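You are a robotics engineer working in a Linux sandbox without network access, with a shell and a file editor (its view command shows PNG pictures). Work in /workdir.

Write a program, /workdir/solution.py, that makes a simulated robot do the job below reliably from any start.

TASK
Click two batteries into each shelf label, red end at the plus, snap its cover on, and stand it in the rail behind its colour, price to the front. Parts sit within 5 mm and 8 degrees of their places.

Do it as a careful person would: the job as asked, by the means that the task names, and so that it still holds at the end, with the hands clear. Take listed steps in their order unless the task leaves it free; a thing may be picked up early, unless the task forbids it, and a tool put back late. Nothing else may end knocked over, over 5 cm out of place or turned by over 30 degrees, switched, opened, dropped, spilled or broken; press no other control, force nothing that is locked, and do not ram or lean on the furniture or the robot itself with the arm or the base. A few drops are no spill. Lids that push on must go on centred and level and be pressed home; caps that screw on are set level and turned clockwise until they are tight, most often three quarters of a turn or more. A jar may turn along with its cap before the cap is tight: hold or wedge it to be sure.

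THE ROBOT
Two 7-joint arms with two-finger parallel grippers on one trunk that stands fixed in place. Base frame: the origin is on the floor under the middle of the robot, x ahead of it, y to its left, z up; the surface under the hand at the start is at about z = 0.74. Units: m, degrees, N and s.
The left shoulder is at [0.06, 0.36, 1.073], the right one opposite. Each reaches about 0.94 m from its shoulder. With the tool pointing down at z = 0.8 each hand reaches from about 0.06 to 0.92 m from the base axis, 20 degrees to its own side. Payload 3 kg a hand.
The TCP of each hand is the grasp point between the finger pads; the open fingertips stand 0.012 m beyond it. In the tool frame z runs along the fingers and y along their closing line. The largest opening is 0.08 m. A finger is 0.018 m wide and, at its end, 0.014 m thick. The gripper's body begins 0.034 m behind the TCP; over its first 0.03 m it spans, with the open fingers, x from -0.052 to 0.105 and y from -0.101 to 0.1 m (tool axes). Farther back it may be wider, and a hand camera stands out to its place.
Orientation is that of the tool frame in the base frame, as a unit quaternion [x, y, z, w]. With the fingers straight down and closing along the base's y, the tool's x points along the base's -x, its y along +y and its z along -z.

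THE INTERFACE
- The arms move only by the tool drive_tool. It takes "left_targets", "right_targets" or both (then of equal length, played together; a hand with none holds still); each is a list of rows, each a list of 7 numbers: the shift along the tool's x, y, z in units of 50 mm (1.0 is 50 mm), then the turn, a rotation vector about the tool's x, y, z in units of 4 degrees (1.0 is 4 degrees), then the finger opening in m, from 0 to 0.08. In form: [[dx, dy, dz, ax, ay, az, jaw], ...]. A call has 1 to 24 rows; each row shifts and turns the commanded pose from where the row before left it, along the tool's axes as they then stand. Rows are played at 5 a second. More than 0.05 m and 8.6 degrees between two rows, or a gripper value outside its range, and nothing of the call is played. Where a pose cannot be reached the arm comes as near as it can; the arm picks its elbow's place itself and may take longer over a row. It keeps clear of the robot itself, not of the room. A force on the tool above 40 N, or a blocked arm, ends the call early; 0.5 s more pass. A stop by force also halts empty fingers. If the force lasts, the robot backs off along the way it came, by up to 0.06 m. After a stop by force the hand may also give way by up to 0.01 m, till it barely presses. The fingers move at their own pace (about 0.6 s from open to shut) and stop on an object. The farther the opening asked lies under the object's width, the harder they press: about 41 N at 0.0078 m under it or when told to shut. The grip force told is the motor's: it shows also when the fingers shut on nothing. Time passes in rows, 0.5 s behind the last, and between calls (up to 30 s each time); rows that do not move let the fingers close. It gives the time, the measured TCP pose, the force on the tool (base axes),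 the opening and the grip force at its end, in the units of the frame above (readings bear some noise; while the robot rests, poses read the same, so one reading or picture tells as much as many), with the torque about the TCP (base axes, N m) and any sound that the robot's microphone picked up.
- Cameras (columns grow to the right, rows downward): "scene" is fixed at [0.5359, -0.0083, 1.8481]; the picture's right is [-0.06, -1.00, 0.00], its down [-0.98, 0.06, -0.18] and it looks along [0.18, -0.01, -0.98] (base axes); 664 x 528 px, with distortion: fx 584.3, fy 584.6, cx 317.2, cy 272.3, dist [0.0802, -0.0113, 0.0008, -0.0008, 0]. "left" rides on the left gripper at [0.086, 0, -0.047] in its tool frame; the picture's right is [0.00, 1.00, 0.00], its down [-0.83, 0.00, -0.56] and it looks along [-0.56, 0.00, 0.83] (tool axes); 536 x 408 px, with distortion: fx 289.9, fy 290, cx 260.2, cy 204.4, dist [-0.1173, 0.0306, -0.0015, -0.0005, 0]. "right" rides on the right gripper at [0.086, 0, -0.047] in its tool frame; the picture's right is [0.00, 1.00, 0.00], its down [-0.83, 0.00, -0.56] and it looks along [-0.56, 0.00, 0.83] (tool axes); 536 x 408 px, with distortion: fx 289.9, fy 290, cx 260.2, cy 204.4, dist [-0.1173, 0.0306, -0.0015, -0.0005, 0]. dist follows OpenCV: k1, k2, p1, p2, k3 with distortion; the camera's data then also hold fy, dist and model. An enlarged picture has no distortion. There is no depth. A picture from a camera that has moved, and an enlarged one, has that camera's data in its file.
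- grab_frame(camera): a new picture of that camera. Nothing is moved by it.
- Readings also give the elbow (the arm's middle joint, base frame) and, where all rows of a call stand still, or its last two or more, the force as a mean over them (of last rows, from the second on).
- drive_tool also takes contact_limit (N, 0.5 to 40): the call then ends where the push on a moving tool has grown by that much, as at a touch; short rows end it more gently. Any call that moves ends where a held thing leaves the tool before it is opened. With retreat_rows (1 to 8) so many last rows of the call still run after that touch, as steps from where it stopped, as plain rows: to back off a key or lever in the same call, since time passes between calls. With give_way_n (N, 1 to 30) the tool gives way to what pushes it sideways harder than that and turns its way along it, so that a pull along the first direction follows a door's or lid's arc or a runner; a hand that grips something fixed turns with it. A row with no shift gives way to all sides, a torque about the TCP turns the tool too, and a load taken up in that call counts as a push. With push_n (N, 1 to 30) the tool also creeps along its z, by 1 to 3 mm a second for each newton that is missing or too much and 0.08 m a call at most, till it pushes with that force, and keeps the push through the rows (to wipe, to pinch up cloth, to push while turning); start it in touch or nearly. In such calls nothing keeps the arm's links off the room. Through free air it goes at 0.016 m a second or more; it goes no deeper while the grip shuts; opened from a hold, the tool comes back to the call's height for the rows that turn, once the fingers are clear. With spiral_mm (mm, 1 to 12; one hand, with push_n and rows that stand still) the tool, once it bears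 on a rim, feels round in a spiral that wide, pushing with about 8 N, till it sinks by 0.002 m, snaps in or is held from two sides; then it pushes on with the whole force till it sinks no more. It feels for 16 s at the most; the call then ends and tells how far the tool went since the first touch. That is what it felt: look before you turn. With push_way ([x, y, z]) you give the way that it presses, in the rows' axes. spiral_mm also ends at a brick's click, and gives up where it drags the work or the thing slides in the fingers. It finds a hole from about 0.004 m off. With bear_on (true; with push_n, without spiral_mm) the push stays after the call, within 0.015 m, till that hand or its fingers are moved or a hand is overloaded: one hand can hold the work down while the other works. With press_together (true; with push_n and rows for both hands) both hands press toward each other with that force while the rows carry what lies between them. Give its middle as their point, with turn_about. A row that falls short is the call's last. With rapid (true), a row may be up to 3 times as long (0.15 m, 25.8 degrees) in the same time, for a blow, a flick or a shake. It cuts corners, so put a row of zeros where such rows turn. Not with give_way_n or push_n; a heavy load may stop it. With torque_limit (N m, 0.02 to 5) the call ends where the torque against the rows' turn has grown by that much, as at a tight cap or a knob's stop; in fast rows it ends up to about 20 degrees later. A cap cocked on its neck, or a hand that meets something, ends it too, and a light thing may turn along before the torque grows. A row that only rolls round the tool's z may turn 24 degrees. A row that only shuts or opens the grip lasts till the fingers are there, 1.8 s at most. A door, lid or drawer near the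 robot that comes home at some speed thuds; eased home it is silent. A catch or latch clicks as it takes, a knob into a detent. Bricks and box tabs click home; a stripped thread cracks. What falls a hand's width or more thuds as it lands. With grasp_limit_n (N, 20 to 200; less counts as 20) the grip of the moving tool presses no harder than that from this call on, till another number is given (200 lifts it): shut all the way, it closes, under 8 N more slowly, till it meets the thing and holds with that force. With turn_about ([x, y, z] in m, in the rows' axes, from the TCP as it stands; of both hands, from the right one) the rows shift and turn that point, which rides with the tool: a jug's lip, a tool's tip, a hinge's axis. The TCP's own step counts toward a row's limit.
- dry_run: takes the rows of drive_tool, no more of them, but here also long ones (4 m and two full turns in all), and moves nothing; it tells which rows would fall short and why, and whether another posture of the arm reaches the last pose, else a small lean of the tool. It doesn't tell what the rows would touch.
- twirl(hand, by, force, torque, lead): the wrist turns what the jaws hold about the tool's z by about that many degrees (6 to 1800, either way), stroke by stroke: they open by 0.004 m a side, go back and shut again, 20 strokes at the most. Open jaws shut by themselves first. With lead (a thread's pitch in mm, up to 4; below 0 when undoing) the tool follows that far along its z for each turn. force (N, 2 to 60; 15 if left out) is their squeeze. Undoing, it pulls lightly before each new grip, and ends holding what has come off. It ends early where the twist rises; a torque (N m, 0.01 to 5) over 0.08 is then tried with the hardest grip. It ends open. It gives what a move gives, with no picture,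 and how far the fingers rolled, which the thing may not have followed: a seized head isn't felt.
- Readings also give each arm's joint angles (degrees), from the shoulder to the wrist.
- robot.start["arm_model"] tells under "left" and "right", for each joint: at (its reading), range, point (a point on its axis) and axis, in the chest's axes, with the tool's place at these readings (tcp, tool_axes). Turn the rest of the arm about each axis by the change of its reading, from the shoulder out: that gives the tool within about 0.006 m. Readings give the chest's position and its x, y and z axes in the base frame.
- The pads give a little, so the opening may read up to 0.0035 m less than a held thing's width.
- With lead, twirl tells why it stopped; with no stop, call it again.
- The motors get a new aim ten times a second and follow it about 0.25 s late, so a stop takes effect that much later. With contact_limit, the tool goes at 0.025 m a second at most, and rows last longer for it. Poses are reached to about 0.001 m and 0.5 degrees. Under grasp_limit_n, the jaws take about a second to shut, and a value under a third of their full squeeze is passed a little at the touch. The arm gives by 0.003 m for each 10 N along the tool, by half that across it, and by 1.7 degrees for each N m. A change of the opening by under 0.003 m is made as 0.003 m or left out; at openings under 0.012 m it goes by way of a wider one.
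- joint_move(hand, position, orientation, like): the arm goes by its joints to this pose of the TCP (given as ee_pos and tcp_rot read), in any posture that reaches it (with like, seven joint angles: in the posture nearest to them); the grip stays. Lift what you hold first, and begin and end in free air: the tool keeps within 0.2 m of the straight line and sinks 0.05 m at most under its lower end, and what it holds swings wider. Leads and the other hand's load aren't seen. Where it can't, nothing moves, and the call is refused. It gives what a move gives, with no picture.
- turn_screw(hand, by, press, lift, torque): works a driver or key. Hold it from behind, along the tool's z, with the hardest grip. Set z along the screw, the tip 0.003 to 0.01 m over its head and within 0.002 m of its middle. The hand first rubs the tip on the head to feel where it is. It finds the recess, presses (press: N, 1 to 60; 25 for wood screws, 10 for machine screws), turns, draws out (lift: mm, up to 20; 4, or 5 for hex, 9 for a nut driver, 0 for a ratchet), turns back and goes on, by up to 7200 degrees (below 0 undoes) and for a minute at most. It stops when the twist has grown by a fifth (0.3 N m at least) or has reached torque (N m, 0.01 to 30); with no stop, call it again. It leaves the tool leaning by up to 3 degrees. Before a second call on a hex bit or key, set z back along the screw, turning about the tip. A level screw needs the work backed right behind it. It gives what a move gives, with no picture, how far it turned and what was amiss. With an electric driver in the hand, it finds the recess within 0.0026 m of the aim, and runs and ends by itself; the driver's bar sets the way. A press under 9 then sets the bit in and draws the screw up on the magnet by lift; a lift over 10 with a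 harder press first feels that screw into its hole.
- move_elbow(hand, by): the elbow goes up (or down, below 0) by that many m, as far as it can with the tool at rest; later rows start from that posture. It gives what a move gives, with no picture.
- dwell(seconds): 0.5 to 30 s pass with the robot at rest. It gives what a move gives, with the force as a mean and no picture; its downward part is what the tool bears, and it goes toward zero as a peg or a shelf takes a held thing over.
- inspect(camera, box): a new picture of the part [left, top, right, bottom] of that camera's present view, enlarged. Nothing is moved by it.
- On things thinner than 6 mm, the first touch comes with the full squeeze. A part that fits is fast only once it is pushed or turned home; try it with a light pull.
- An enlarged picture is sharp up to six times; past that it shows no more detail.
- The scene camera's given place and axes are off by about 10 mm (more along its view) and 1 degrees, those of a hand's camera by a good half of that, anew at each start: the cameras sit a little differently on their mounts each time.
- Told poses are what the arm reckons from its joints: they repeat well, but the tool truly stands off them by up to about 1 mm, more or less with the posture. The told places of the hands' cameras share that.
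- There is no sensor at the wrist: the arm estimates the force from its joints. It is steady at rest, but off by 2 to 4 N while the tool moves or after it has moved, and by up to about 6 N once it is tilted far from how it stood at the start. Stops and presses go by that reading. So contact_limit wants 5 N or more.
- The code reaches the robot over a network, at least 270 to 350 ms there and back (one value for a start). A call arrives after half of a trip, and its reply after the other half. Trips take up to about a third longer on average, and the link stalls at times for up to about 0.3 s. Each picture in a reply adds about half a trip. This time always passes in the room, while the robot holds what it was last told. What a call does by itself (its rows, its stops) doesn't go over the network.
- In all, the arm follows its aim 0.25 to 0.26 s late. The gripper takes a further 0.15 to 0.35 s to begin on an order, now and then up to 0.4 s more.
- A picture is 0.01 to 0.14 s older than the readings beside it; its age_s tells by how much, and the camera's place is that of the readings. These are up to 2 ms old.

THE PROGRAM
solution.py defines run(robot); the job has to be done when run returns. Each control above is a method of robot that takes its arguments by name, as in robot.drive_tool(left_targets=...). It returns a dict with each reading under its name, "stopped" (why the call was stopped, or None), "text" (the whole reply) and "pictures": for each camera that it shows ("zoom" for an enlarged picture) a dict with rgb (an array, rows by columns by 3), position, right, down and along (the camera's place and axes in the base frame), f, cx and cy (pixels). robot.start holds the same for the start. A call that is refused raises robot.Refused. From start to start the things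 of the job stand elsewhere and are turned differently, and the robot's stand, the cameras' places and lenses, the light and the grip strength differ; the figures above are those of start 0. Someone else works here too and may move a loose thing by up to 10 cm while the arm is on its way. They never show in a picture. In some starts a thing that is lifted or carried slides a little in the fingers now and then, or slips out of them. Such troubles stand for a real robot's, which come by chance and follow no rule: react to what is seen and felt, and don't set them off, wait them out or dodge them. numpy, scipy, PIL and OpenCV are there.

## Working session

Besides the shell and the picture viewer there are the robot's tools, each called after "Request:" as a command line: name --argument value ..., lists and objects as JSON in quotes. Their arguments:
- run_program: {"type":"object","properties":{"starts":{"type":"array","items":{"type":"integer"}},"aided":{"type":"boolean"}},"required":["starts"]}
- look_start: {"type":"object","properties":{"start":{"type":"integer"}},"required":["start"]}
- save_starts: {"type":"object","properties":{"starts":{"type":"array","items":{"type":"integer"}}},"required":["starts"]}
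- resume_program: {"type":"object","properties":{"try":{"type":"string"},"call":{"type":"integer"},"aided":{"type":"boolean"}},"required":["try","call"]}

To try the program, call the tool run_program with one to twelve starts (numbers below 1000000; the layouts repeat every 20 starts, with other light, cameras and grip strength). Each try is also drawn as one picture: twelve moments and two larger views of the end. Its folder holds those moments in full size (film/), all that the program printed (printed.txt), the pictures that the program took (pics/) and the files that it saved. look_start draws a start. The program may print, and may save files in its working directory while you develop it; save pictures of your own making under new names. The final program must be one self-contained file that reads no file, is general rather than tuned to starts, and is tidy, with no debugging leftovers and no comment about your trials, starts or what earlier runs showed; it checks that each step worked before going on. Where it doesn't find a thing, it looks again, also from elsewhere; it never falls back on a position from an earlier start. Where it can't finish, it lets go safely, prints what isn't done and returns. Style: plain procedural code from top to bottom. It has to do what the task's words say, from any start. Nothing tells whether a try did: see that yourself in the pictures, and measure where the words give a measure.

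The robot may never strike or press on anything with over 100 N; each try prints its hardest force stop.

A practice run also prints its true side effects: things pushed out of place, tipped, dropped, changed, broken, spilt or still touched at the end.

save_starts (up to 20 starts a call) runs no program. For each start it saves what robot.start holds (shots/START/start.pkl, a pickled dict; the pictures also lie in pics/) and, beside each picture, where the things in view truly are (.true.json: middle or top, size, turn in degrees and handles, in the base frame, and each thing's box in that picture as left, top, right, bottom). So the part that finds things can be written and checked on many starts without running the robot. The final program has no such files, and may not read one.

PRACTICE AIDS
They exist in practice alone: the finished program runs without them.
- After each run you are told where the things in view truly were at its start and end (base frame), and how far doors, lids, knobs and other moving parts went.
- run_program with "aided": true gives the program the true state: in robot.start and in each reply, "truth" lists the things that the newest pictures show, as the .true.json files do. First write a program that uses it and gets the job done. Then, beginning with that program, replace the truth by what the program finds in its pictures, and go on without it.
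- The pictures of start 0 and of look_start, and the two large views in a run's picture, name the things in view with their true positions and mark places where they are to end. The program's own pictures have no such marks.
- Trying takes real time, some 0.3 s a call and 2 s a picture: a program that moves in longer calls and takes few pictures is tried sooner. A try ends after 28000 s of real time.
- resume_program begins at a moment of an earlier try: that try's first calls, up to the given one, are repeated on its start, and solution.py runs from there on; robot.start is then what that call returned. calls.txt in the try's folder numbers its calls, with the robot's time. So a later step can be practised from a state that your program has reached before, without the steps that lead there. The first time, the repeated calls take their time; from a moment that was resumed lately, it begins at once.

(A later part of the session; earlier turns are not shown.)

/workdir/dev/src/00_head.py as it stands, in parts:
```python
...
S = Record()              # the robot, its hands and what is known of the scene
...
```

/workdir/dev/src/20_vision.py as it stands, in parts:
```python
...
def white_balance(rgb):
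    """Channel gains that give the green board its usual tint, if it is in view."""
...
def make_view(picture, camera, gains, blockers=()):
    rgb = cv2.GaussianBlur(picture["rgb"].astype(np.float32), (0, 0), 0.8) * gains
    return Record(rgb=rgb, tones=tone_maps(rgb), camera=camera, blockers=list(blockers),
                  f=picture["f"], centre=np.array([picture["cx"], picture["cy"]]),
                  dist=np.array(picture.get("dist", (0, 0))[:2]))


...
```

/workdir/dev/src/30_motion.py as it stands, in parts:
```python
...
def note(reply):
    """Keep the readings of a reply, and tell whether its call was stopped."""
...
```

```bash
# A thing has a pose, a model, a box round it ("bulk"), the ways it can lie on
# the board ("rests") and the ways to take it from above ("grasps").

def new_battery(pose=None):
    half = np.array([BATTERY_LENGTH / 2, BATTERY_RADIUS, BATTERY_RADIUS])
    return Record(name="battery", tone="blue", pose=pose, model=battery_model(),
                  bulk=(frame(), half), rests=[frame(z=CRADLE_AXIS)],
                  grasps=[(pointing(z=0.010, spin=spin), 2 * BATTERY_RADIUS) for spin in (0, 180)])


def new_cover(pose=None):
    return Record(name="cover", tone="grey", pose=pose, model=slab(COVER, "grey"),
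                  bulk=(frame(z=COVER[2] / 2), np.array(COVER) / 2), rests=[frame()],
                  grasps=[(pointing(z=0.017, spin=90 * turn), COVER[1 - turn % 2]) for turn in range(4)])


def new_tag(colour):
    return Record(name=f"{colour} tag", tone=colour, pose=None, model=tag_model(colour),
                  bulk=box((-0.014, 0.066), (-0.055, 0.055), (-TAG_HEIGHT, POCKET_DEPTH)),
                  rests=[frame(z=TAG_HEIGHT)])


def new_label(colour):
    label = Record(name=f"{colour} label", tone=colour, pose=None, tag=new_tag(colour),
                   filled=[], covered=False, done=False)
    reshape(label)
    return label


def reshape(label):
    """Bring a label's model in line with the parts that it has."""
    thickness = PLATE[2] + (COVER[2] if label.covered else 2 * BATTERY_RADIUS)
    label.model = label_model(label.tone, label.filled, label.covered)
    label.bulk = frame(z=thickness / 2), np.array([PLATE[0], PLATE[1], thickness]) / 2
    label.rests = [frame()]
    label.grasps = [(pointing(x, 0, 0.0145, spin), PLATE[1])
                    for x in (0.003, -0.012, 0.018) for spin in (0, 180)]


def upright(label):
    return label.pose is not None and label.pose[2, 0] < -0.8


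def known_things():
    things = S.labels + [label.tag for label in S.labels] + S.batteries + S.covers
    return [thing for thing in things if thing.pose is not None]


def obstacles(*ignored):
    return S.cradles + [each for thing in known_things() if thing not in ignored
                        for each in moved([thing.bulk], thing.pose)]


def look(hand):
    reply = S.robot.grab_frame(camera=hand.name)
    note(reply)
    view = make_view(reply["pictures"][hand.name], hand.pose @ hand.mount, hand.gains,
                     grown(moved(finger_boxes(hand.width), hand.pose), 0.0015))
    view.hand, view.tool = hand, hand.pose
    if hand.load:
        hand.load.pose = hand.pose @ hand.hold
    return view


def past(view, things):
    """The same view, knowing that these things hide what is behind them."""
    boxes = [each for thing in things for each in moved(thing.model.boxes, thing.pose)]
    return Record(**{**vars(view), "blockers": view.blockers + grown(boxes, 0.001)})


def locate(view, thing, middle, radius):
    """The best pose of a thing that lies on the board near middle, and its agreement."""
    fits = [fit([view], thing.model, pose, (0.01, 0.01, 0.005), (1, 1, 8))
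            for rest in thing.rests for pose in search(view, thing.model, rest, middle, radius, 3)]
    return max(fits, key=lambda found: found[1], default=(None, 0.0))


def sight(views, thing):
    """Measure a thing that should be about where it was seen last."""
    others = [other for other in known_things()
              if other is not thing and gap(other.pose, thing.pose) < 0.1]
    views = [past(view, others) for view in views]
    loose = len(views) > 1
    spread = ((0.005, 0.005, 0.006), (5, 5, 5)) if loose else ((0.005, 0.005, 0.0007), (0.3, 0.3, 5))
    pose, share = fit(views, thing.model, thing.pose, *spread)
    if share < 0.85:
        guess, _ = locate(views[-1], thing, thing.pose[:3, 3], 0.03)
        if guess is not None:
            pose, share = max((pose, share), fit(views, thing.model, guess, *spread),
                              key=lambda found: found[1])
    if share < FOUND:
        raise Setback(f"the {thing.name} is not where it was")
    thing.pose = levelled(pose, thing)


def levelled(pose, thing):
    """A battery has no roll, and what is nearly level is taken to be level."""
    yaw, pitch, roll = Rotation.from_matrix(pose[:3, :3]).as_euler("ZYX", degrees=True)
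    if thing.name == "battery":
        roll = 0.0
    if abs(pitch) < 2.5 and abs(roll) < 2.5:
        pitch = roll = 0.0
    return frame(*pose[:3, 3], yaw, pitch, roll)


def find_board(views):
    """The board's outline, from the largest green area in these views."""
    xs, ys = np.arange(0.2, 1.1, 0.005), np.arange(-0.95, 0.95, 0.005)
    green = np.max([top_view(view, xs, ys, S.board_top)[..., TONES.index("green")] for view in views], axis=0)
    mask = cv2.morphologyEx((green > 0.6).astype(np.uint8), cv2.MORPH_OPEN, np.ones((3, 3)))
    mask = cv2.morphologyEx(mask, cv2.MORPH_CLOSE, np.ones((25, 25))) & mask
    count, regions = cv2.connectedComponents(cv2.dilate(mask, np.ones((21, 21))))
    if count < 2:
        raise Setback("the board is not in sight")
    rows, columns = np.nonzero(mask & (regions == np.bincount(regions[mask > 0]).argmax()))
    S.board = np.array([np.percentile(xs[rows], (0.3, 99.7)), np.percentile(ys[columns], (0.2, 99.8))])


def blobs(view, tone, width):
    """The middles of patches of a tone that are at least this wide, on and round the board."""
    cell, rim = 0.002, 0.0 if tone == "grey" else 0.03
    xs = np.arange(S.board[0, 0] - rim, S.board[0, 1] + rim, cell)
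    ys = np.arange(max(S.board[1, 0] - rim, view.camera[1, 3] - 0.22),
                   min(S.board[1, 1] + rim, view.camera[1, 3] + 0.22), cell)
    if len(ys) < 10:
        return []
    mask = top_view(view, xs, ys, S.board_top + 0.01)[..., TONES.index(tone)] > 0.5
    mask = cv2.morphologyEx(np.pad(mask, 1).astype(np.uint8), cv2.MORPH_CLOSE, np.ones((3, 3)))
    depth = cv2.distanceTransform(mask, cv2.DIST_L2, 3)[1:-1, 1:-1]
    depth = cv2.GaussianBlur(depth, (0, 0), 1.0)
    middles = []
    while depth.max() * cell > width / 2 and len(middles) < 12:
        row, column = np.unravel_index(depth.argmax(), depth.shape)
        middles.append(np.array([xs[row], ys[column]]))
        cv2.circle(depth, (int(column), int(row)), int((0.02 + width) / cell), 0, -1)
    return [middle for middle in middles if abs(middle[1] - view.camera[1, 3]) < 0.15]


def detect(views, thing, width, radius, skip=lambda middle: False):
    """All poses at which such a thing shows in the views, the most certain first."""
    found = []
    for view in views:
        for middle in blobs(view, thing.tone, width):
            if not skip(middle) and not any(share > 0.9 and norm(pose[:2, 3] - middle) < radius
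                                            for pose, share in found):
                found.append(locate(view, thing, middle, radius))
    poses = []
    for pose, share in sorted(found, key=lambda each: -each[1]):
        if share > FOUND and all(gap(pose, other) > 0.6 * thing.bulk[1][1] + 0.006 for other in poses):
            poses.append(levelled(pose, thing))
    return poses


def within(middle, thing):
    """Whether a point of the board lies under a thing."""
    place, half = thing.bulk
    spot = np.r_[middle, (thing.pose @ place)[2, 3]]
    return (np.abs(carry(inv(thing.pose @ place), spot)) < half + 0.004).all()


def read_scene(views):
    """Find the tags, the labels and the loose parts in the views of a survey."""
    for view in views:
        view.camera = view.tool @ view.hand.mount
    for label in S.labels:
        poses = detect(views, label.tag, 0.008, 0.03)
        if poses:
            label.tag.pose = poses[0] @ frame(yaw=0 if poses[0][0, 0] > 0 else 180)
    for label in S.labels:
        if not label.done:
            label.pose = next(iter(detect(views, label, 0.008, 0.04)), None)
    taken = [thing for label in S.labels for thing in (label.tag, label)
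             if thing.pose is not None and (thing is label.tag or label.covered)]
    S.covers = [new_cover(pose) for pose in detect(
        views, new_cover(), 0.03, 0.025, lambda middle: any(within(middle, each) for each in taken))]
    seated = [label.pose @ battery_seat(bay) for label in S.labels if label.pose is not None
              for bay in label.filled]
    S.batteries = [new_battery(pose) for pose in detect(views, new_battery(), 0.004, 0.02)
                   if all(gap(pose, seat) > 0.008 for seat in seated)]


def survey(round_number=0):
    """Look along the whole board from above; each round has other places to look from."""
    back, aside, spin = ((0.10, 0.0, 0), (0.06, 0.05, 20), (0.14, -0.05, -20))[round_number % 3]
    x, y = S.board.mean(axis=1)
    views = []
    for hand, offset in ((S.left, 0.33), (S.left, 0.11), (S.right, -0.11), (S.right, -0.33)):
        make_room_for(hand)
        hand.opening = 0.08
        travel(hand, pointing(x - back, y + offset + aside, S.board_top + 0.2, spin))
        views.append(look(hand))
    return views


def calibrate(hand):
    """Find how the camera sits on the hand, from pictures of a label taken from several sides."""
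    labels = [label for label in S.labels if label.pose is not None]
    if not labels:
        raise Setback("no label is in sight")
    label = min(labels, key=lambda each: norm(each.pose[:3, 3] - hand.shoulder))
    outward = frame(*label.pose[:3, 3], yaw=heading(label.pose[:3, 3] - hand.shoulder))
    make_room_for(hand)
    sightings = []
    for spin, lean, sway in ((0, 30, 0), (70, 8, 0), (20, 8, 22), (-20, 8, -22), (-70, 8, 0)):
        travel(hand, outward @ frame(pitch=-lean, roll=sway) @ pointing(z=0.095, spin=spin))
        view = look(hand)
        pose, share = locate(view, label, label.pose[:3, 3], 0.03)
        if share < FOUND:
            raise Setback(f"the {label.name} is not where it was")
        sightings.append((view, match_edges(view, label.model, pose, 0.001)))

    def errors(steps):
        off = [steps[:3] / 0.02, steps[3:6] / 0.05]
        for view, match in sightings:
            view.camera = view.tool @ hand.mount @ nudge(steps[:6])
            off.append(softened(misfit(view, match, pose @ nudge(steps[6:]))[match.found]))
        return np.concatenate(off)

    steps = least_squares(errors, np.zeros(12), x_scale=0.001).x
    errors(steps)
    label.pose = levelled(pose @ nudge(steps[6:]), label)
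    if min(agreement(view, label.model, label.pose) for view, _ in sightings) < 0.5:
        raise Setback(f"the {label.name} has moved between two pictures")
    hand.mount = hand.mount @ nudge(steps[:6])
    hand.level = label.pose[2, 3]
    S.board_top = np.mean([each.level for each in S.hands if each.level])

E
cat > 50_steps.py <<'E'

# ------------------------------------------------------------------ handling

def fit_for(hand, pose, opening, others):
    """How well a hand can work at a pose, by reach and room; below 0 it cannot."""
    room = clearance(moved(finger_boxes(opening) + palm_boxes(), pose), others)
    return min(1.0, ease(hand, pose), room / 0.004)


def best_way(things, seats, hands, ignored=()):
    """The hand and grasp that best take one of these things to one of these seats."""
    best = Record(score=-np.inf, margin=-np.inf)
    for thing in things:
        around, around_seat = obstacles(thing), obstacles(thing, *ignored)
        for hand in hands:
            for order, (grasp, width) in enumerate(thing.grasps):
                goal = thing.pose @ grasp
                taking = fit_for(hand, goal, width + GAPE, around)
                for seat in seats:
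                    margin = min(taking, fit_for(hand, seat @ grasp, width + GAPE, around_seat))
                    spins = [bearing(hand, pose)[1] for pose in (hand.pose, goal, seat @ grasp)]
                    effort = (gap(thing.pose, seat) + norm(goal[:3, 3] - hand.shoulder)
                              + np.abs(np.diff(spins)).sum() / 3000 + order / 100)
                    if margin - effort > best.score:
                        best = Record(score=margin - effort, margin=margin, hand=hand, thing=thing,
                                      grasp=grasp, width=width, seat=seat)
    return best


def viewpoint(goal, aside=0.0):
    """From here the camera sees what lies at a goal, also past what the hand holds."""
    return frame(z=0.055) @ goal @ frame(-0.025, aside)


def examine(hand, thing, goal):
    """Measure a thing from two sides."""
    views = []
    for aside in (0.04 * np.sign((hand.shoulder - goal[:3, 3]) @ goal[:3, 1]), 0.0):
        travel(hand, viewpoint(goal, aside))
        views.append(look(hand))
    sight(views, thing)


def pick_up(things, seats, hands, ignored=()):
    """Take the thing that is best brought to one of the seats; returns the way chosen."""
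    way = best_way(things, seats, hands, ignored)
    for _ in range(3):
        if way.margin < 0:
            raise Setback(f"no hand can take the {things[0].name}")
        hand, thing, goal = way.hand, way.thing, way.thing.pose @ way.grasp
        make_room_for(hand)
        hand.opening = 0.08
        examine(hand, thing, goal)
        way = best_way([thing], seats, hands, ignored)
        if way.margin >= 0 and way.hand is hand and alike(goal, thing.pose @ way.grasp, 0.02, 20):
            break
    else:
        raise Setback(f"the {thing.name} does not stay in one place")
    hand.opening = way.width + GAPE
    if feel_to(hand, thing.pose @ way.grasp) > 0.002:
        raise Setback(f"the fingers met something on the way to the {thing.name}")
    close_on(hand, thing, way.grasp, way.width)
    move(hand, frame(z=0.02) @ hand.pose, stride=0.008)
    return way


def close_on(hand, thing, grasp, width):
    grip(hand, 0.0)
    if not width - 0.004 < hand.width < width + 0.002:
        grip(hand, width + GAPE)
        raise Setback(f"the fingers did not close on the {thing.name}")
    hand.load, hand.hold, hand.span, hand.origin = thing, inv(grasp), width, thing.pose


def check_load(hand, view):
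    """Measure how the held thing sits between the fingers."""
    thing = hand.load
    if hand.width < hand.span - 0.005:
        raise Setback(f"the {thing.name} has slipped out")
    pose, share = fit([view], placed(thing.model, hand.hold), view.tool,
                      (0.003, 0.0005, 0.002), (0.5, 4, 0.5))
    if share < 0.5:
        raise Setback(f"the {thing.name} does not sit in the fingers as it should")
    hand.hold = inv(view.tool) @ pose @ hand.hold
    thing.pose = view.tool @ hand.hold


def let_go(hand):
    hand.load.pose = hand.pose @ hand.hold
    hand.load = None
    grip(hand, hand.span + 0.005)


def set_down(hand, seat):
    """Lower the held thing to just over its seat, and let it go there."""
    thing, goal = hand.load, frame(z=0.0008) @ seat @ inv(hand.hold)
    if ease(hand, goal) < 0 or feel_to(hand, goal) > 0.003:
        raise Setback(f"the {thing.name} cannot be set down")
    let_go(hand)
    thing.pose = levelled(seat, thing)
    move(hand, frame(z=0.025) @ hand.pose, stride=0.008)


def press_home(hand, top):
    """Press with shut fingers, a little harder each step, until there is a snap."""
    grip(hand, 0.0)
    feel_to(hand, frame(z=0.002) @ top, distance=0.012)
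    unloaded = hand.push
    for _ in range(14):
        push = hand.push - unloaded
        if push > 28 or (S.snapped and push > 8):
            break
        drive(hand, [frame(z=hand.pose[2, 3] - top[2, 3] - 0.002) @ top])
    drive(hand, [frame(z=0.025) @ hand.pose], 0.008)


def recover():
    """Lift the hands, and put back what they still hold."""
    for hand in S.hands:
        if hand.load and hand.width < hand.span - 0.005:
            hand.load = None
        if not hand.parked:
            drive(hand, [raised(hand.pose, 0.067)], 0.015)
        if hand.load:
            travel(hand, viewpoint(hand.origin @ inv(hand.hold)))
            feel_to(hand, frame(z=0.001) @ hand.origin @ inv(hand.hold))
            let_go(hand)
            drive(hand, [raised(hand.pose, 0.067)], 0.015)


# ------------------------------------------------------------------- the job

def comfort(label, place):
    """How well a label at this place suits the work on it; below 0 it does not."""
    zone = [box((-0.060, 0.045), (-0.052, 0.052), (0.002, 0.045)),
            box((-0.125, 0.110), (-0.108, 0.108), (0.045, 0.1))]
    margins = [clearance(moved(zone, place), S.others) / 0.01,
               min(*(place[:2, 3] - S.board[:, 0]), *(S.board[:, 1] - place[:2, 3])) / 0.03 - 1.7,
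               ease(S.right, place @ pointing(z=0.02))]
    margins += [ease(S.left, place @ pointing(z=0.02, spin=spin)) for spin in (90, 180, 270)]
    return min(margins)


def clear_place_for(label):
    """The best way to lay a label where both hands can work on it."""
    S.others = obstacles(label)
    places = [frame(x, y, S.board_top, yaw)
              for x in np.arange(S.board[0, 0] + 0.06, S.board[0].mean(), 0.02)
              for y in np.arange(S.board[1].mean() - 0.16, S.board[1].mean() + 0.22, 0.02)
              for yaw in (90, 60, 120)]
    merits = [min(comfort(label, place), 1.5) - gap(place, label.pose)
              - abs(heading(place[:3, 0]) - 90) / 100 for place in places]
    for index in np.argsort(merits)[::-1][:60]:
        way = best_way([label], [places[index]], S.hands)
        if way.margin > 0.25 and comfort(label, places[index]) > 0.2:
            return way
    return None


def choose_label():
    """The label to work on next, laid out for the work if need be."""
    labels = [label for label in S.labels if not label.done and label.pose is not None]
    labels.sort(key=lambda label: (-len(label.filled) - label.covered, -label.pose[1, 3]))
    for label in labels:
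        S.others = obstacles(label)
        if comfort(label, label.pose) >= 0:
            return label
        way = clear_place_for(label)
        if way:
            way = pick_up([label], [way.seat], S.hands)
            travel(way.hand, viewpoint(way.seat @ way.grasp))
            check_load(way.hand, look(way.hand))
            set_down(way.hand, way.seat)
            return label
    raise Setback("no label can be laid out")


def add_part(label, parts, seats, height):
    """Lay one of the loose parts on a seat of the label, and press it home."""
    if not parts:
        raise Setback("a part is not in sight")
    S.snapped = False
    way = pick_up(parts, [label.pose @ seat for seat in seats], S.hands, [label])
    hand, part, seat = way.hand, way.thing, inv(label.pose) @ way.seat
    travel(hand, viewpoint(way.seat @ way.grasp))
    view = look(hand)
    check_load(hand, view)
    sight([view], label)
    set_down(hand, label.pose @ seat)
    top = pointing(*part.pose[:2, 3], part.pose[2, 3] + height + FINGERTIP, bearing(hand, hand.pose)[1])
    press_home(hand, top)
    if not S.snapped:
        raise Setback(f"the {part.name} did not snap in")
    parts.remove(part)
    return hand, top


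def add_battery(label):
    bay = min({0, 1} - set(label.filled))
    seat = frame(z=BATTERY_REST) @ battery_seat(bay) @ frame(roll=7 if bay else -7)
    hand, top = add_part(label, S.batteries, [seat], BATTERY_RADIUS)
    label.filled.append(bay)
    reshape(label)
    check_label(hand, label, top)


def add_cover(label):
    seats = [frame(z=COVER_REST) @ cover_seat() @ frame(yaw=yaw) for yaw in (0, 180)]
    hand, top = add_part(label, S.covers, seats, COVER[2])
    label.covered = True
    reshape(label)
    check_label(hand, label, top)


def check_label(hand, label, top):
    hand.opening = 0.08
    travel(hand, viewpoint(top))
    sight([look(hand)], label)


def standing_pose(label):
    return label.tag.pose @ frame(POCKET_X - PLATE[2] / 2, 0, PLATE[0] / 2, pitch=90)


def head_grasp(label):
    """How the right hand holds a label for the rail; it leans more the farther it has to reach."""
    distance = norm(standing_pose(label)[:2, 3] - S.right.shoulder[:2])
    lean = np.interp(distance, (0.72, 0.77, 0.81, 0.87), (12, 15, 22, 33))
    return frame(-0.029, 0, 0.006, pitch=-90) @ pointing(lean=lean)


def hand_over(label):
    """The left hand lifts the label and tips it, and the right hand takes it by its head."""
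    left, right = S.left, S.right
    label.grasps = [(pointing(0.003, 0, 0.0145, 180), PLATE[1])]
    meeting = frame(min(label.pose[0, 3], label.tag.pose[0, 3] - 0.13), label.pose[1, 3],
                    S.board_top + 0.12, yaw=90, pitch=55)
    try:
        pick_up([label], [label.pose], [left])
    finally:
        reshape(label)
    travel(left, meeting @ inv(left.hold))
    grasp = head_grasp(label)
    right.opening = 0.08
    travel(right, meeting @ grasp @ frame(z=-0.06))
    view = look(right)
    view.blockers += grown(moved(finger_boxes(left.width), left.pose), 0.002)
    label.pose, share = fit([view], label.model, left.pose @ left.hold, (0.005,) * 3, (3, 5, 3), 0.006)
    if share < FOUND:
        raise Setback(f"the {label.name} is not in the left hand as it should be")
    right.opening = PLATE[1] + 1.5 * GAPE
    goal = label.pose @ grasp
    if feel_to(right, goal, goal[:3, 2]) > 0.002:
        raise Setback(f"the right hand met something on the way to the {label.name}")
    close_on(right, label, grasp, PLATE[1])
    left.load = None
    grip(left, PLATE[1] + 2 * GAPE)
    move(left, left.pose @ frame(z=-0.08), stride=0.02)
    park(left)


def stand_in_rail(label):
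    hand = S.right
    goal = standing_pose(label) @ inv(hand.hold)
    move(hand, frame(*-0.06 * label.tag.pose[:2, 0], 0.045) @ goal, stride=0.025)
    move(hand, frame(z=0.028) @ goal, stride=0.015)
    view = look(hand)
    check_load(hand, view)
    sight([view], label.tag)
    goal = frame(z=0.001) @ standing_pose(label) @ inv(hand.hold)
    if feel_to(hand, goal, distance=0.02) > 0.003:
        raise Setback(f"the {label.name} does not go into its pocket")
    let_go(hand)
    move(hand, hand.pose @ frame(z=-0.05), stride=0.01)
    hand.opening = 0.08
    view = look(hand)
    sight([view], label.tag)
    label.pose, share = fit([view], label.model, standing_pose(label), (0.003,) * 3, (2, 4, 2))
    if share < FOUND or not alike(label.pose, standing_pose(label), 0.0045, 7):
        raise Setback(f"the {label.name} does not stand as it should")
    label.done = True


def begin(robot):
    S.robot, S.snapped, S.board_top = robot, False, BOARD_TOP
    S.left, S.right = S.hands = [
        Record(name=name, side=side, shoulder=np.array([0.06, 0.36 * side, 1.073]), opening=0.08,
               load=None, parked=False, level=None) for name, side in (("left", 1), ("right", -1))]
    S.labels = [new_label(colour) for colour in COLOURS]
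    S.batteries, S.covers, S.cradles = [], [], []
    note(robot.start)
    pictures = robot.start["pictures"]
    for hand in S.hands:
        hand.first_joints = hand.joints
        hand.mount = inv(hand.pose) @ camera_pose(pictures[hand.name])
        hand.gains = white_balance(pictures[hand.name]["rgb"])
    find_board([make_view(picture, camera_pose(picture), white_balance(picture["rgb"]))
                for picture in pictures.values()])


def run(robot):
    begin(robot)
    surveyed = False
    for setbacks in range(6):
        try:
            recover()
            views = survey(setbacks)
            find_board(views)
            read_scene(views)
            for hand in (S.right, S.left):
                if hand.level is None:
                    calibrate(hand)
                    read_scene(views)
                    S.cradles = [each for battery in S.batteries for each in moved(
                        [box((-0.012, 0.012), (-0.009, 0.009), (-CRADLE_AXIS, -0.005))], battery.pose)]
            while not all(label.done for label in S.labels):
                label = choose_label()
                while len(label.filled) < 2:
                    add_battery(label)
                if not label.covered:
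                    add_cover(label)
                hand_over(label)
                stand_in_rail(label)
            break
        except Setback as setback:
            print(f"Looking again: {setback}.")
    for hand in S.hands:
        park(hand)
    for label in S.labels:
        if not label.done:
            print(f"Not done: the {label.name}.")
E
cd ..; cat > hooks.py <<'E'


# ================================================================ DEV HOOKS
import pickle as _pk, time as _tm, traceback as _tb
np.set_printoptions(precision=1, suppress=True, linewidth=200)
_D = Record(n=0, truth=[], t=0, pic=None, calls=0, sounds=[])
def _six(T): return np.r_[T[:3,3]*1000, Rotation.from_matrix(T[:3,:3]).as_euler('ZYX', degrees=True)]
_logf = open('log.txt', 'w')
def _log(*a):
    print('[%d %.0fs]' % (_D.calls, _D.t), *a, file=_logf, flush=True)
class _Robot:
    def __init__(s, r): s._r = r; s.start = r.start; s.Refused = r.Refused
    def __getattr__(s, k):
        f = getattr(s._r, k)
        def g(**kw):
            r = f(**kw); _D.calls += 1; _D.t = r.get('time', _D.t)
            if r.get('pictures'): _D.truth = r.get('truth', []); _D.pic = r['pictures']
            extra = [l[:260] for l in r['text'].split('\n') if l and not l.startswith(('left', 'right', 'chest', 'time', 'stops so'))]
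            if k != 'grab_frame' and (extra or r.get('stopped') or k != 'drive_tool'): _log('  *', k, [x for x in kw if 'targets' in x], r.get('stopped'), extra)
            return r
        return g
_TN = {'battery': 'battery', 'cover': 'battery cover'}
def _vs(thing):
    if thing.pose is None: return 'none'
    name = _TN.get(thing.name, 'shelf label' if 'label' in thing.name else 'label rail')
    c = carry(thing.pose, thing.bulk[0][:3, 3])
    if name == 'shelf label': c = carry(thing.pose, (0, 0, 0.0075))
    if name == 'label rail': c = carry(thing.pose, (POCKET_X, {'pink': -0.095, 'yellow': 0, 'teal': 0.095}[thing.tone], 0.0015))
    ts = [t for t in _D.truth if t['name'] == name]
    if not ts: return str(_six(thing.pose))
    t = min(ts, key=lambda t: norm(np.array(t['centre']) - c))
    return '%s err %s trueyaw %s tilt %s' % (_six(thing.pose), (c - t['centre']) * 1000, t['yaw'], t['tilt'])
def _wrap(name, after=None, before=None):
    f = globals()[name]
    def g(*a, **k):
        if before: before(*a, **k)
        r = f(*a, **k)
        if after: after(r, *a, **k)
        return r
    globals()[name] = g
def _look(view, hand):
    _D.n += 1
    _pk.dump(dict(pic=_D.pic[hand.name], tool=view.tool, mount=hand.mount, gains=hand.gains, width=hand.width, truth=_D.truth, top=S.board_top, board=getattr(S, 'board', None),
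                  hand=hand.name, call=_D.calls, hold=hand.hold if hand.load else None, things=[(t.name, t.pose) for t in known_things()]), open('v%03d.pkl' % _D.n, 'wb'))
    _log('look', _D.n, hand.name, 'q', hand.joints.round())
_wrap('look', _look)
_fits = []
_wrap('fit', lambda r, *a, **k: _fits.append(round(float(r[1]), 2)))
_wrap('sight', lambda r, v, t: _log('  sight', t.name, _vs(t), _fits[-5:]), lambda *a: _fits.clear())
_wrap('check_load', lambda r, h, v: _log('  load', h.load.name, 'change', _six(h.hold @ inv(_D.hold)), _vs(h.load), _fits[-4:], 'w', h.width), lambda h, v: (_fits.clear(), setattr(_D, 'hold', h.hold)))
_wrap('feel_to', lambda r, h, g, *a, **k: _log('  feel short %.1f' % (r * 1000), 'off', _six(inv(g) @ h.pose), 'F', h.push))
_wrap('close_on', lambda r, h, t, *a: _log('  closed', h.name, t.name, h.width))
_wrap('calibrate', lambda r, h: _log('calibrated', h.name, _six(h.mount), 'level %.1f' % (h.level * 1000), _fits[-15:]))
_wrap('read_scene', lambda r, v: _log('scene board', (S.board * 1000).round().tolist(), *['\n      %s %s' % (t.name, _six(t.pose)[:4]) for t in known_things()]) if all(h.level for h in S.hands) else _log('scene', len(known_things())))
_wrap('drive', lambda r, h, *a, **k: _log('     press z %.1f F %.1f' % (h.pose[2, 3] * 1000, h.push)) if getattr(_D, 'press', 0) and not k else None)
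_wrap('press_home', lambda r, *a: setattr(_D, 'press', 0), lambda *a: setattr(_D, 'press', 1))
for _n in ('add_battery', 'add_cover', 'hand_over', 'stand_in_rail', 'recover', 'survey'):
    _wrap(_n, None, lambda *a, _n=_n: _log('==', _n, getattr(a[0], 'name', '') if a else ''))
_wrap('stand_in_rail', lambda r, l: _log('  stands', _vs(l), 'rel', _six(inv(standing_pose(l)) @ l.pose), _fits[-1:]))
_init = Setback.__init__
def _sb(s, *a):
    _init(s, *a); _log('!! SETBACK', *a, _fits[-6:])
Setback.__init__ = _sb
_run = run
def run(robot):
    t = _tm.process_time()
    try: _run(_Robot(robot))
    except Exception:
        _log(_tb.format_exc()); print(_tb.format_exc())
    print('calls', _D.calls, 'looks', _D.n, 'time', _D.t, 'cpu %.0f' % (_tm.process_time() - t))
E
cat > build.sh <<'E'
#!/bin/sh
cd /workdir
if [ "$1" = final ]; then cat dev/src/*.py > solution.py; else cat dev/src/*.py dev/hooks.py > solution.py; fi
python3 -m py_compile solution.py && wc -l solution.py
E
chmod +x build.sh; ./build.sh
cat > t3.py <<'E'
from lib import *
import json
class R: pass
for s in range(40):
    r=R(); r.start=pickle.load(open(f'/workdir/shots/{s}/start.pkl','rb'))
    b=[t for t in json.load(open(f'/workdir/shots/{s}/pics/000_scene.true.json'))['things'] if 'board' in t['name']][0]
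    begin(r); c=np.array(b['centre'][:2]); print(s,((S.board-c[:,None])*1000).round().astype(int).ravel().tolist(),S.left.gains,S.right.gains,end='\n' if s%2 else '  |  ')
E
python3 t3.py
```

```text
1210 solution.py
0 [-183, 182, -435, 440] [1.   1.   0.98] [0.98 1.   0.99]  |  1 [-198, 172, -450, 430] [1.06 1.   1.  ] [1.08 1.   0.97]
2 [-178, 182, -440, 445] [1.   1.   1.02] [0.99 1.   1.04]  |  3 [-168, 192, -425, 440] [1.01 1.   0.98] [1.01 1.   0.97]
4 [-168, 182, -420, 440] [1.02 1.   0.96] [1.   1.   0.97]  |  5 [-173, 167, -440, 440] [1.02 1.   0.97] [1.01 1.   0.96]
6 [-178, 157, -470, 430] [1.04 1.   0.92] [1. 1. 1.]  |  7 [-153, 192, -440, 430] [1.   1.   0.97] [1.   1.   0.97]
8 [-193, 167, -420, 460] [0.98 1.   1.06] [0.97 1.   1.07]  |  9 [-168, 167, -420, 440] [1.   1.   1.02] [0.96 1.   1.05]
10 [-173, 172, -430, 430] [1.03 1.   0.99] [1.02 1.   0.98]  |  11 [-168, 177, -440, 435] [1.   1.   1.02] [1.01 1.   1.01]
12 [-178, 172, -425, 455] [0.95 1.   0.98] [0.94 1.   1.01]  |  13 [-178, 177, -410, 460] [0.96 1.   1.03] [0.99 1.   1.02]
14 [-168, 202, -425, 435] [0.94 1.   1.01] [0.95 1.   1.05]  |  15 [-168, 182, -460, 430] [0.98 1.   0.96] [0.96 1.   1.02]
16 [-168, 172, -430, 430] [1.   1.   0.98] [1.02 1.   0.95]  |  17 [-158, 187, -450, 425] [0.95 1.   1.06] [0.96 1.   1.07]
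18 [-188, 157, -420, 425] [0.97 1.   1.04] [1.05 1.   0.95]  |  19 [-178, 162, -435, 424] [0.99 1.   1.03] [0.98 1.   1.04]
20 [-178, 177, -430, 455] [0.92 1.   1.03] [0.92 1.   1.05]  |  21 [-163, 177, -430, 430] [1.08 1.   0.97] [0.97 1.   0.99]
22 [-188, 172, -430, 435] [0.97 1.   1.01] [0.99 1.   1.04]  |  23 [-183, 162, -435, 435] [0.99 1.   1.03] [0.97 1.   1.03]
24 [-183, 177, -425, 425] [0.97 1.   1.01] [0.97 1.   1.02]  |  25 [-183, 162, -395, 445] [1.01 1.   1.01] [1.05 1.   0.99]
26 [-168, 192, -440, 425] [0.99 1.   1.01] [0.94 1.   1.01]  |  27 [-163, 177, -430, 460] [0.96 1.   0.97] [0.94 1.   1.  ]
28 [-158, 197, -395, 485] [1.04 1.   0.94] [1. 1. 1.]  |  29 [-168, 192, -425, 430] [1.07 1.   0.97] [1.05 1.   0.98]
30 [-163, 172, -425, 450] [1.03 1.   0.94] [0.99 1.   1.03]  |  31 [-178, 162, -435, 430] [1.01 1.   1.01] [0.99 1.   1.05]
32 [-173, 177, -435, 430] [1.08 1.   0.95] [1.05 1.   0.98]  |  33 [-173, 167, -435, 440] [1.05 1.   0.94] [0.96 1.   0.97]
34 [-168, 177, -425, 430] [0.94 1.   1.01] [0.99 1.   1.  ]  |  35 [-173, 167, -445, 425] [1. 1. 1.] [0.98 1.   1.  ]
36 [-158, 172, -430, 430] [1.01 1.   0.98] [1.03 1.   0.97]  |  37 [-193, 172, -420, 430] [1.02 1.   1.  ] [1.05 1.   1.01]
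38 [-173, 177, -425, 440] [1.02 1.   0.98] [1.06 1.   0.96]  |  39 [-168, 177, -460, 420] [0.96 1.   1.01] [1.02 1.   0.97]
```

```bash
cd /workdir/dev; python3 - <<'E'
p='src/40_scene.py'; s=open(p).read()
s=s.replace('''    view = make_view(reply["pictures"][hand.name], hand.pose @ hand.mount, hand.gains,
''','''    picture = reply["pictures"][hand.name]
    if hand.gains is None:
        hand.gains = white_balance(picture["rgb"])
    view = make_view(picture, hand.pose @ hand.mount, hand.gains,
''')
open(p,'w').write(s)
p='src/50_steps.py'; s=open(p).read()
s=s.replace('''        hand.gains = white_balance(pictures[hand.name]["rgb"])
''','').replace('load=None, parked=False, level=None)','load=None, parked=False, level=None, gains=None)').replace(' for name, side in (("left", 1), ("right", -1))]','\n        for name, side in (("left", 1), ("right", -1))]')
open(p,'w').write(s)
E
./build.sh
```

```text
1213 solution.py
```

Request:
run_program --starts '[13]' --aided true

```text
start 13: the program ran to its end; ended at 8 s after 5 calls; force stops 0; side effects: none; picture: runs/010_start13/film.png
truly, at the start (base frame, m): shelf label middle [0.536, -0.21, 0.755], turned 90.0 degrees; shelf label middle [0.536, 0.01, 0.755], turned 90.0 degrees; shelf label middle [0.536, -0.1, 0.755], turned 90.0 degrees; battery middle [0.663, 0.26, 0.761], turned -90.0 degrees; battery middle [0.663, 0.16, 0.761], turned 90.0 degrees; battery cover middle [0.673, -0.36, 0.755], turned -90.0 degrees; battery middle [0.583, 0.26, 0.761], turned 90.0 degrees; battery middle [0.583, 0.16, 0.761], turned -90.0 degrees; battery cover middle [0.567, -0.467, 0.755], turned -173.0 degrees; battery middle [0.503, 0.26, 0.761], turned -90.0 degrees; battery middle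 [0.503, 0.16, 0.761], turned 90.0 degrees; battery cover middle [0.493, -0.36, 0.755], turned -90.0 degrees; green kit board middle [0.583, -0.1, 0.749], turned -90.0 degrees; label rail middle [0.678, -0.1, 0.761], turned -90.0 degrees; shelf label leaflet middle [0.921, -0.101, 0.873], turned -100.0 degrees
truly, at the end (base frame, m): shelf label middle [0.536, -0.21, 0.755], turned 90.0 degrees; shelf label middle [0.536, 0.01, 0.755], turned 90.0 degrees; shelf label middle [0.536, -0.1, 0.755], turned 90.0 degrees; battery middle [0.663, 0.26, 0.761], turned -90.0 degrees; battery middle [0.663, 0.16, 0.761], turned 90.0 degrees; battery cover middle [0.673, -0.36, 0.755], turned -90.0 degrees; battery middle [0.583, 0.26, 0.761], turned 90.0 degrees; battery middle [0.583, 0.16, 0.761], turned -90.0 degrees; battery cover middle [0.567, -0.467, 0.755], turned -173.0 degrees; battery middle [0.503, 0.26, 0.761], turned -90.0 degrees; battery middle [0.503, 0.16, 0.761], turned 90.0 degrees; battery cover middle [0.493, -0.36, 0.755], turned -90.0 degrees; green kit board middle [0.583, -0.1, 0.749], turned -90.0 degrees; security tag middle [0.498, -0.79, 0.75], turned -110.0 degrees; label rail middle [0.678, -0.1, 0.761], turned -90.0 degrees
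Traceback (most recent call last):
  File "solution.py", line 1210, in run
    try: _run(_Robot(robot))
         ~~~~^^^^^^^^^^^^^^^
  File "solution.py", line 1119, in run
    views = survey(setbacks)
  File "solution.py", line 1180, in g
    r = f(*a, **k)
  File "solution.py", line 776, in survey
    views.append(look(hand))
                 ~~~~^^^^^^
  File "solution.py", line 1180, in g
    r = f(*a, **k)
  File "solution.py", line 638, in look
    note(reply)
    ~~~~^^^^^^^
  File "solution.py", line 471, in note
    hand.pose = frame(*reply[hand.name + "_ee_pos"])
                       ~~~~~^^^^^^^^^^^^^^^^^^^^^^^
KeyError: 'left_ee_pos'

calls 5 looks 0 time 7.4 cpu 0
```

```bash
cd /workdir/dev; python3 - <<'E'
p='src/40_scene.py'; s=open(p).read()
s=s.replace('''    reply = S.robot.grab_frame(camera=hand.name)
    note(reply)
    picture = reply["pictures"][hand.name]
''','''    picture = S.robot.grab_frame(camera=hand.name)["pictures"][hand.name]
''')
open(p,'w').write(s)
E
./build.sh
```

```text
1211 solution.py
```

Request:
run_program --starts '[13]' --aided true

```text
start 13: the program ran to its end; ended at 881 s after 504 calls; force stops 0; side effects: none; picture: runs/011_start13/film.png
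truly, at the start (base frame, m): shelf label middle [0.536, -0.21, 0.755], turned 90.0 degrees; shelf label middle [0.536, 0.01, 0.755], turned 90.0 degrees; shelf label middle [0.536, -0.1, 0.755], turned 90.0 degrees; battery middle [0.663, 0.26, 0.761], turned -90.0 degrees; battery middle [0.663, 0.16, 0.761], turned 90.0 degrees; battery cover middle [0.673, -0.36, 0.755], turned -90.0 degrees; battery middle [0.583, 0.26, 0.761], turned 90.0 degrees; battery middle [0.583, 0.16, 0.761], turned -90.0 degrees; battery cover middle [0.567, -0.467, 0.755], turned -173.0 degrees; battery middle [0.503, 0.26, 0.761], turned -90.0 degrees; battery middle [0.503, 0.16, 0.761], turned 90.0 degrees; battery cover middle [0.493, -0.36, 0.755], turned -90.0 degrees; green kit board middle [0.583, -0.1, 0.749], turned -90.0 degrees; label rail middle [0.678, -0.1, 0.761], turned -90.0 degrees; shelf label leaflet middle [0.921, -0.101, 0.873], turned -100.0 degrees
truly, at the end (base frame, m): shelf label middle [0.536, -0.21, 0.755], turned 90.0 degrees; shelf label middle [0.682, -0.1, 0.798], turned 90.0 degrees; shelf label middle [0.51, -0.099, 0.755], turned 179.0 degrees; battery middle [0.663, 0.26, 0.761], turned -90.0 degrees; battery middle [0.663, 0.16, 0.761], turned 90.0 degrees; battery cover middle [0.673, -0.36, 0.755], turned -90.0 degrees; battery cover middle [0.51, -0.107, 0.763], turned 179.0 degrees; battery cover middle [0.69, -0.099, 0.805], turned -90.0 degrees; security tag middle [0.498, -0.79, 0.75], turned -110.0 degrees; green kit board middle [0.583, -0.1, 0.749], turned -90.0 degrees
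Looking again: the yellow label is not where it was.
Looking again: the yellow label does not go into its pocket.
Looking again: the yellow label does not stand as it should.
Looking again: the teal label does not go into its pocket.
Looking again: the teal label is not where it was.
Looking again: the teal label is not where it was.
Not done: the pink label.
Not done: the yellow label.
Not done: the teal label.
calls 504 looks 86 time 881.1 cpu 58
```

```bash
cd /workdir; d=$(ls -d runs/* | tail -1); echo $d; cut -c1-230 $d/log.txt | head -150
```

```text
runs/011_start13
[0 0s] == recover 
[2 2s] == survey 
[5 8s] look 1 left q [  4.  -8.  11. 148.   2.  40.  12.]
[7 10s] look 2 left q [ 15.   8.  23. 129.  -4.  44.  41.]
[10 17s] look 3 right q [ 17.  -4.   5. 144.   1.  40.  22.]
[12 21s] look 4 right q [  4. -10. -10. 150.  -3.  40.  -3.]
[12 21s] scene 15
[14 32s] look 5 right q [  50.   19.  -25.  138.  152.    6. -141.]
[16 37s] look 6 right q [ 47.  16. -25. 144.  26.  15. -89.]
[18 40s] look 7 right q [ 31.  18. -20. 137.  59.  34. -79.]
[20 44s] look 8 right q [ 93.  38. -59. 141.  26.  20.  20.]
[22 48s] look 9 right q [ 75.  25. -50. 141.  51.  22.  33.]
[22 48s] calibrated right [ 84.5  -3.5 -53.3  89.2   0.3 -34.5] level 749.1 [0.95, 0.59, 0.41, 0.97, 0.49, 0.4, 0.94, 0.57, 0.48, 0.96, 0.55, 0.52, 0.97, 0.5, 0.48]
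[22 48s] scene 15
[24 63s]   * joint_move [] None []
[26 66s] look 10 left q [  6.  34.  43. 136.  58. -26. -62.]
[28 71s] look 11 left q [ 81.  33. -42. 124.  44.  29.  40.]
[30 75s] look 12 left q [ 96.  41. -50. 124.  15.  27.  26.]
[32 79s] look 13 left q [ 37.  27.  -7. 121.  47.  37. -67.]
[34 82s] look 14 left q [ 54.  25. -15. 126.  15.  22. -80.]
[34 82s] calibrated left [ 80.7   3.7 -47.6  89.7   0.5 -34.6] level 749.0 [0.99, 0.53, 0.99, 0.96, 0.51, 0.51, 0.97, 0.54, 0.53, 0.99, 0.49, 0.56, 0.97, 0.49, 0.4]
[34 82s] scene board [[410.0, 740.0], [-525.0, 320.0]] 
      pink label [ 537.3 -209.7  747.9    1.1] 
      yellow label [537.1  10.1 747.    0.1] 
      teal label [537.1 -97.3 745.4   0.9] 
      pink tag [649.5  -3.9 763.3   1. ] 
      yellow tag [649.3 -98.2 763.    0.1] 
      teal tag [ 649.6 -192.5  763.8    0.3] 
      battery [586.  259.7 758.3  89.8] 
      battery [504.6 260.8 757.5 -89.5] 
      battery [667.  261.1 759.2 -90.5] 
      battery [667.2 158.4 758.4  90.1] 
      battery [587.1 158.6 756.9 -90.7] 
      battery [504.8 163.2 757.1  89.8] 
      cover [ 571.4 -469.2  744.3  -83.1] 
      cover [ 675.1 -356.8  747.2    0.9] 
      cover [ 491.6 -359.7  748.6 -179.3]
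[36 96s]   * joint_move [] None []
[38 100s] look 15 right q [ 38.  32.  -4. 115.   4.  33.  30.]
[40 102s] look 16 right q [ 40.  34.  -4. 110.   4.  36.  34.]
[40 102s]   sight yellow label [534.7   9.6 750.3   0.9   0.    0. ] err [-1.3 -0.4  2.8] trueyaw 90.0 tilt 0 [0.93]
[46 111s]   feel short 0.1 off [-0.  -0.3 -0.1  0.3  0.1  0.1] F -0.4
[47 113s]   closed right yellow label 0.0577
[50 118s] look 17 right q [ 26.  35.  15. 111. -14.  36. -40.]
[50 118s]   load yellow label change [-0.9 -0.4 -0.3 -0.2 -0.   0. ] [530.5  43.4 804.   90.1  -0.1   0.2] err [ 0.5 -0.6  2.5] trueyaw 179.0 tilt 0 [0.98] w 0.0577
[54 125s]   feel short 0.5 off [ 0.  -0.4 -0.5 -0.1 -0.   0. ] F 3.3
[56 128s] == add_battery yellow label
[59 135s] look 18 left q [  0.  16.  26. 144. -19.  22. -48.]
[61 137s] look 19 left q [ -0.  20.  24. 137. -19.  26. -50.]
[61 137s]   sight battery [503.1 159.6 761.8  90.5   0.    0. ] err [ 0.1 -0.4  0.8] trueyaw 90.0 tilt 11 [0.91]
[67 146s]   feel short -0.1 off [ 0.4  0.4  0.1  0.1 -0.3 -0.3] F -0.2
[68 147s]   closed left battery 0.0092
[71 152s] look 20 left q [ 31.  33.   6. 109. -14.  43.  47.]
[71 152s]   load battery change [-2.  -0.3 -0.1  0.   0.6  0.1] [556.9  -2.1 821.7 179.7  -0.4  -7.2] err [ 1.9 -0.1  0.7] trueyaw 180.0 tilt 4 [0.86] w 0.0092
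[71 152s]   sight yellow label [530.5  17.4 749.3  89.5   0.    0. ] err [ 0.5 -0.6  1.8] trueyaw 179.0 tilt 0 [0.98]
[76 160s]   feel short -0.5 off [ 0.2  0.7  0.6 -0.3  0.1 -0.1] F -0.5
[80 165s]      press z 799.2 F -0.1
[81 166s]      press z 799.2 F 1.4
[82 167s]      press z 800.3 F 0.9
[85 171s]   feel short 0.1 off [-0.1 -0.2 -0.1 -0.2  0.1  0.1] F 1.2
[86 172s]      press z 785.2 F -1.4
[87 173s]      press z 784.2 F 0.1
[88 174s]      press z 783.8 F 2.2
[89 175s]      press z 782.6 F 5.5
[90 176s]      press z 781.4 F 7.0
[91 177s]   * drive_tool ['left_targets'] None ['heard: snap']
[91 177s]      press z 778.5 F 5.5
[92 178s]      press z 778.4 F 9.3
[93 180s]      press z 798.2 F 0.1
[95 181s] look 21 left q [ 27.  30.  10. 113.  -9.  37.  42.]
[95 181s]   sight yellow label [530.3  16.7 749.   89.4   0.    0. ] err [ 0.3 -0.3  1.5] trueyaw 179.0 tilt 0 [0.97]
[95 181s] == add_battery yellow label
[97 186s] look 22 left q [-11.  12.  25. 151. -15.  19. -62.]
[99 188s] look 23 left q [-10.  16.  23. 144. -16.  22. -62.]
[99 188s]   sight battery [503.  260.9 762.2 -89.5   2.9  -0. ] err [-0.   0.9  1.2] trueyaw -90.0 tilt 11 [0.92]
[103 194s]   feel short -0.1 off [-0.   0.   0.1  0.2  0.2  0.3] F -0.8
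[104 196s]   closed left battery 0.0092
[107 201s] look 24 left q [ -10.   33.   44.  126.  -34.   29. -122.]
[107 201s]   load battery change [-1.3 -0.2  0.5 -0.1 -2.7  0. ] [503.2  19.3 823.1 179.2  -2.4   6.8] err [-0.8  0.3  0.1] trueyaw 179.0 tilt 18 [0.8] w 0.0092
[107 201s]   sight yellow label [530.1  16.5 748.8  89.4   0.    0. ] err [ 0.1 -0.5  1.3] trueyaw 179.0 tilt 0 [0.92]
[113 209s]   feel short 0.2 off [-0.  -0.3 -0.3 -0.3  0.3 -0.3] F -1.3
[117 215s]      press z 799.0 F 1.3
[118 216s]      press z 799.2 F -0.3
[119 217s]      press z 799.1 F -0.5
[122 221s]   feel short 0.2 off [ 0.3 -0.8 -0.2  0.5 -0.1 -0.1] F -0.1
[123 222s]      press z 785.1 F 0.6
[124 223s]      press z 783.9 F 3.0
[125 224s]      press z 783.2 F 4.1
[126 225s]      press z 782.5 F 6.7
[127 226s]      press z 780.6 F 6.5
[128 227s]   * drive_tool ['left_targets'] None ['heard: snap']
[128 227s]      press z 778.8 F 8.4
[129 228s]      press z 799.9 F 0.1
[131 230s] look 25 left q [  -5.   31.   41.  123.  -34.   38. -120.]
[131 230s]   sight yellow label [530.3  16.4 748.8  89.2   0.    0. ] err [ 0.3 -0.6  1.3] trueyaw 179.0 tilt 0 [0.91]
[131 230s] == add_cover yellow label
[134 239s]   * joint_move [] None []
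[136 242s] look 26 right q [  2.  14.   2. 145.  -2.  21.   6.]
[138 244s] look 27 right q [ -2.  14.   2. 145.  -1.  20.   0.]
[138 244s]   sight cover [ 492.5 -360.7  749.7 -179.4    0.     0. ] err [-0.5 -0.7  1.7] trueyaw -90.0 tilt 0 [0.9]
[143 251s]   feel short -0.2 off [ 0.9 -0.   0.2 -0.2 -0.2  0.2] F 0.1
[144 253s]   closed right cover 0.0585
[147 259s] look 28 right q [ 18.  34.  22. 112. -20.  37. -36.]
[147 259s]   load cover change [-1.  -0.2 -0.5  0.   0.5  0.2] [531.8  33.7 812.8 -91.3  -0.3   0.3] err [-0.2 -0.3  1.8] trueyaw -2.0 tilt 0 [0.95] w 0.0585
[147 259s]   sight yellow label [530.9  16.2 749.3  90.4   0.    0. ] err [ 0.9 -0.8  1.8] trueyaw 179.0 tilt 0 [0.93]
[153 268s]   feel short 0.4 off [ 0.4 -0.1 -0.4 -0.  -0.3  0. ] F 1.0
[157 275s]      press z 798.5 F -1.2
[158 276s]      press z 798.3 F -1.2
[161 280s]   feel short 0.4 off [-0.3  0.2 -0.4 -0.2  0.3 -0. ] F 0.1
[162 281s]      press z 784.5 F -0.1
[163 282s]      press z 783.5 F 2.1
[164 283s]      press z 783.4 F 6.3
[165 284s]      press z 783.2 F 10.9
[166 285s]      press z 783.1 F 12.8
[167 286s]   * drive_tool ['right_targets'] None ['heard: snap']
[167 286s]      press z 781.8 F 15.2
[168 288s]      press z 799.2 F -2.3
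[170 289s] look 29 right q [ 18.  32.  23. 113. -20.  39. -38.]
[170 289s]   sight yellow label [530.3  17.  749.8  90.6   0.    0. ] err [ 0.3 -0.   2.3] trueyaw 180.0 tilt 0 [1.0]
[170 289s] == hand_over yellow label
[173 298s] look 30 left q [  9.  31.  30. 122. -29.  34. -30.]
[175 300s] look 31 left q [  8.  35.  30. 116. -28.  36. -33.]
[175 300s] !! SETBACK the yellow label is not where it was [0.66, 0.95, 0.65, 0.45, 0.66]
[175 300s] == recover 
[176 302s] == survey 
[178 306s] look 32 left q [ -7.  -4.  17. 143.   2.  41.  28.]
[180 309s] look 33 left q [  7.  10.  27. 126.  -7.  45.  58.]
[183 315s] look 34 right q [  1.   2.  23. 137.  -1.  42.   4.]
[185 318s] look 35 right q [-11.  -5.   8. 144.   1.  41. -24.]
[185 318s] scene board [[410.0, 750.0], [-525.0, 330.0]] 
      pink label [ 537.  -210.8  748.5    0.9] 
      yellow label [530.3  16.9 747.4  89.9] 
      teal label [ 536.7 -101.5  746.6   -0.1] 
      pink tag [650.4  -4.4 762.3   0.3] 
      yellow tag [650.4 -99.  762.4   0. ] 
      teal tag [ 651.6 -193.6  762.7    1.5] 
      battery [585.5 259.9 757.7  90.2] 
      battery [666.7 261.4 758.7 -90.3] 
      battery [668.3 163.1 756.9  89.8] 
      battery [586.1 164.1 756.9 -90.2] 
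      cover [ 675.6 -357.3  745.9    0.8] 
      cover [ 569.9 -469.6  744.6  -82.6]
[185 318s] == hand_over yellow label
[188 328s] look 36 left q [ 20.  28.  20. 123. -18.  31. -37.]
[190 331s] look 37 left q [ 18.  32.  19. 117. -18.  34. -40.]
[190 331s]   sight yellow label [530.2  16.9 749.1  90.9   0.    0. ] err [ 0.2 -0.1  1.6] trueyaw 180.0 tilt 0 [0.71, 0.94, 0.63, 0.41, 0.71]
[196 339s]   feel short -0.3 off [-0.5  0.5  0.3 -0.3  0.1  0.2] F 0.7
[197 341s]   closed left yellow label 0.0592
[201 351s] look 38 right q [  19.   10.    9.  132.   76.   40. -125.]
[205 358s]   feel short 0.3 off [ 0.1  0.  -0.3 -0.1  0.3 -0.1] F -1.4
```

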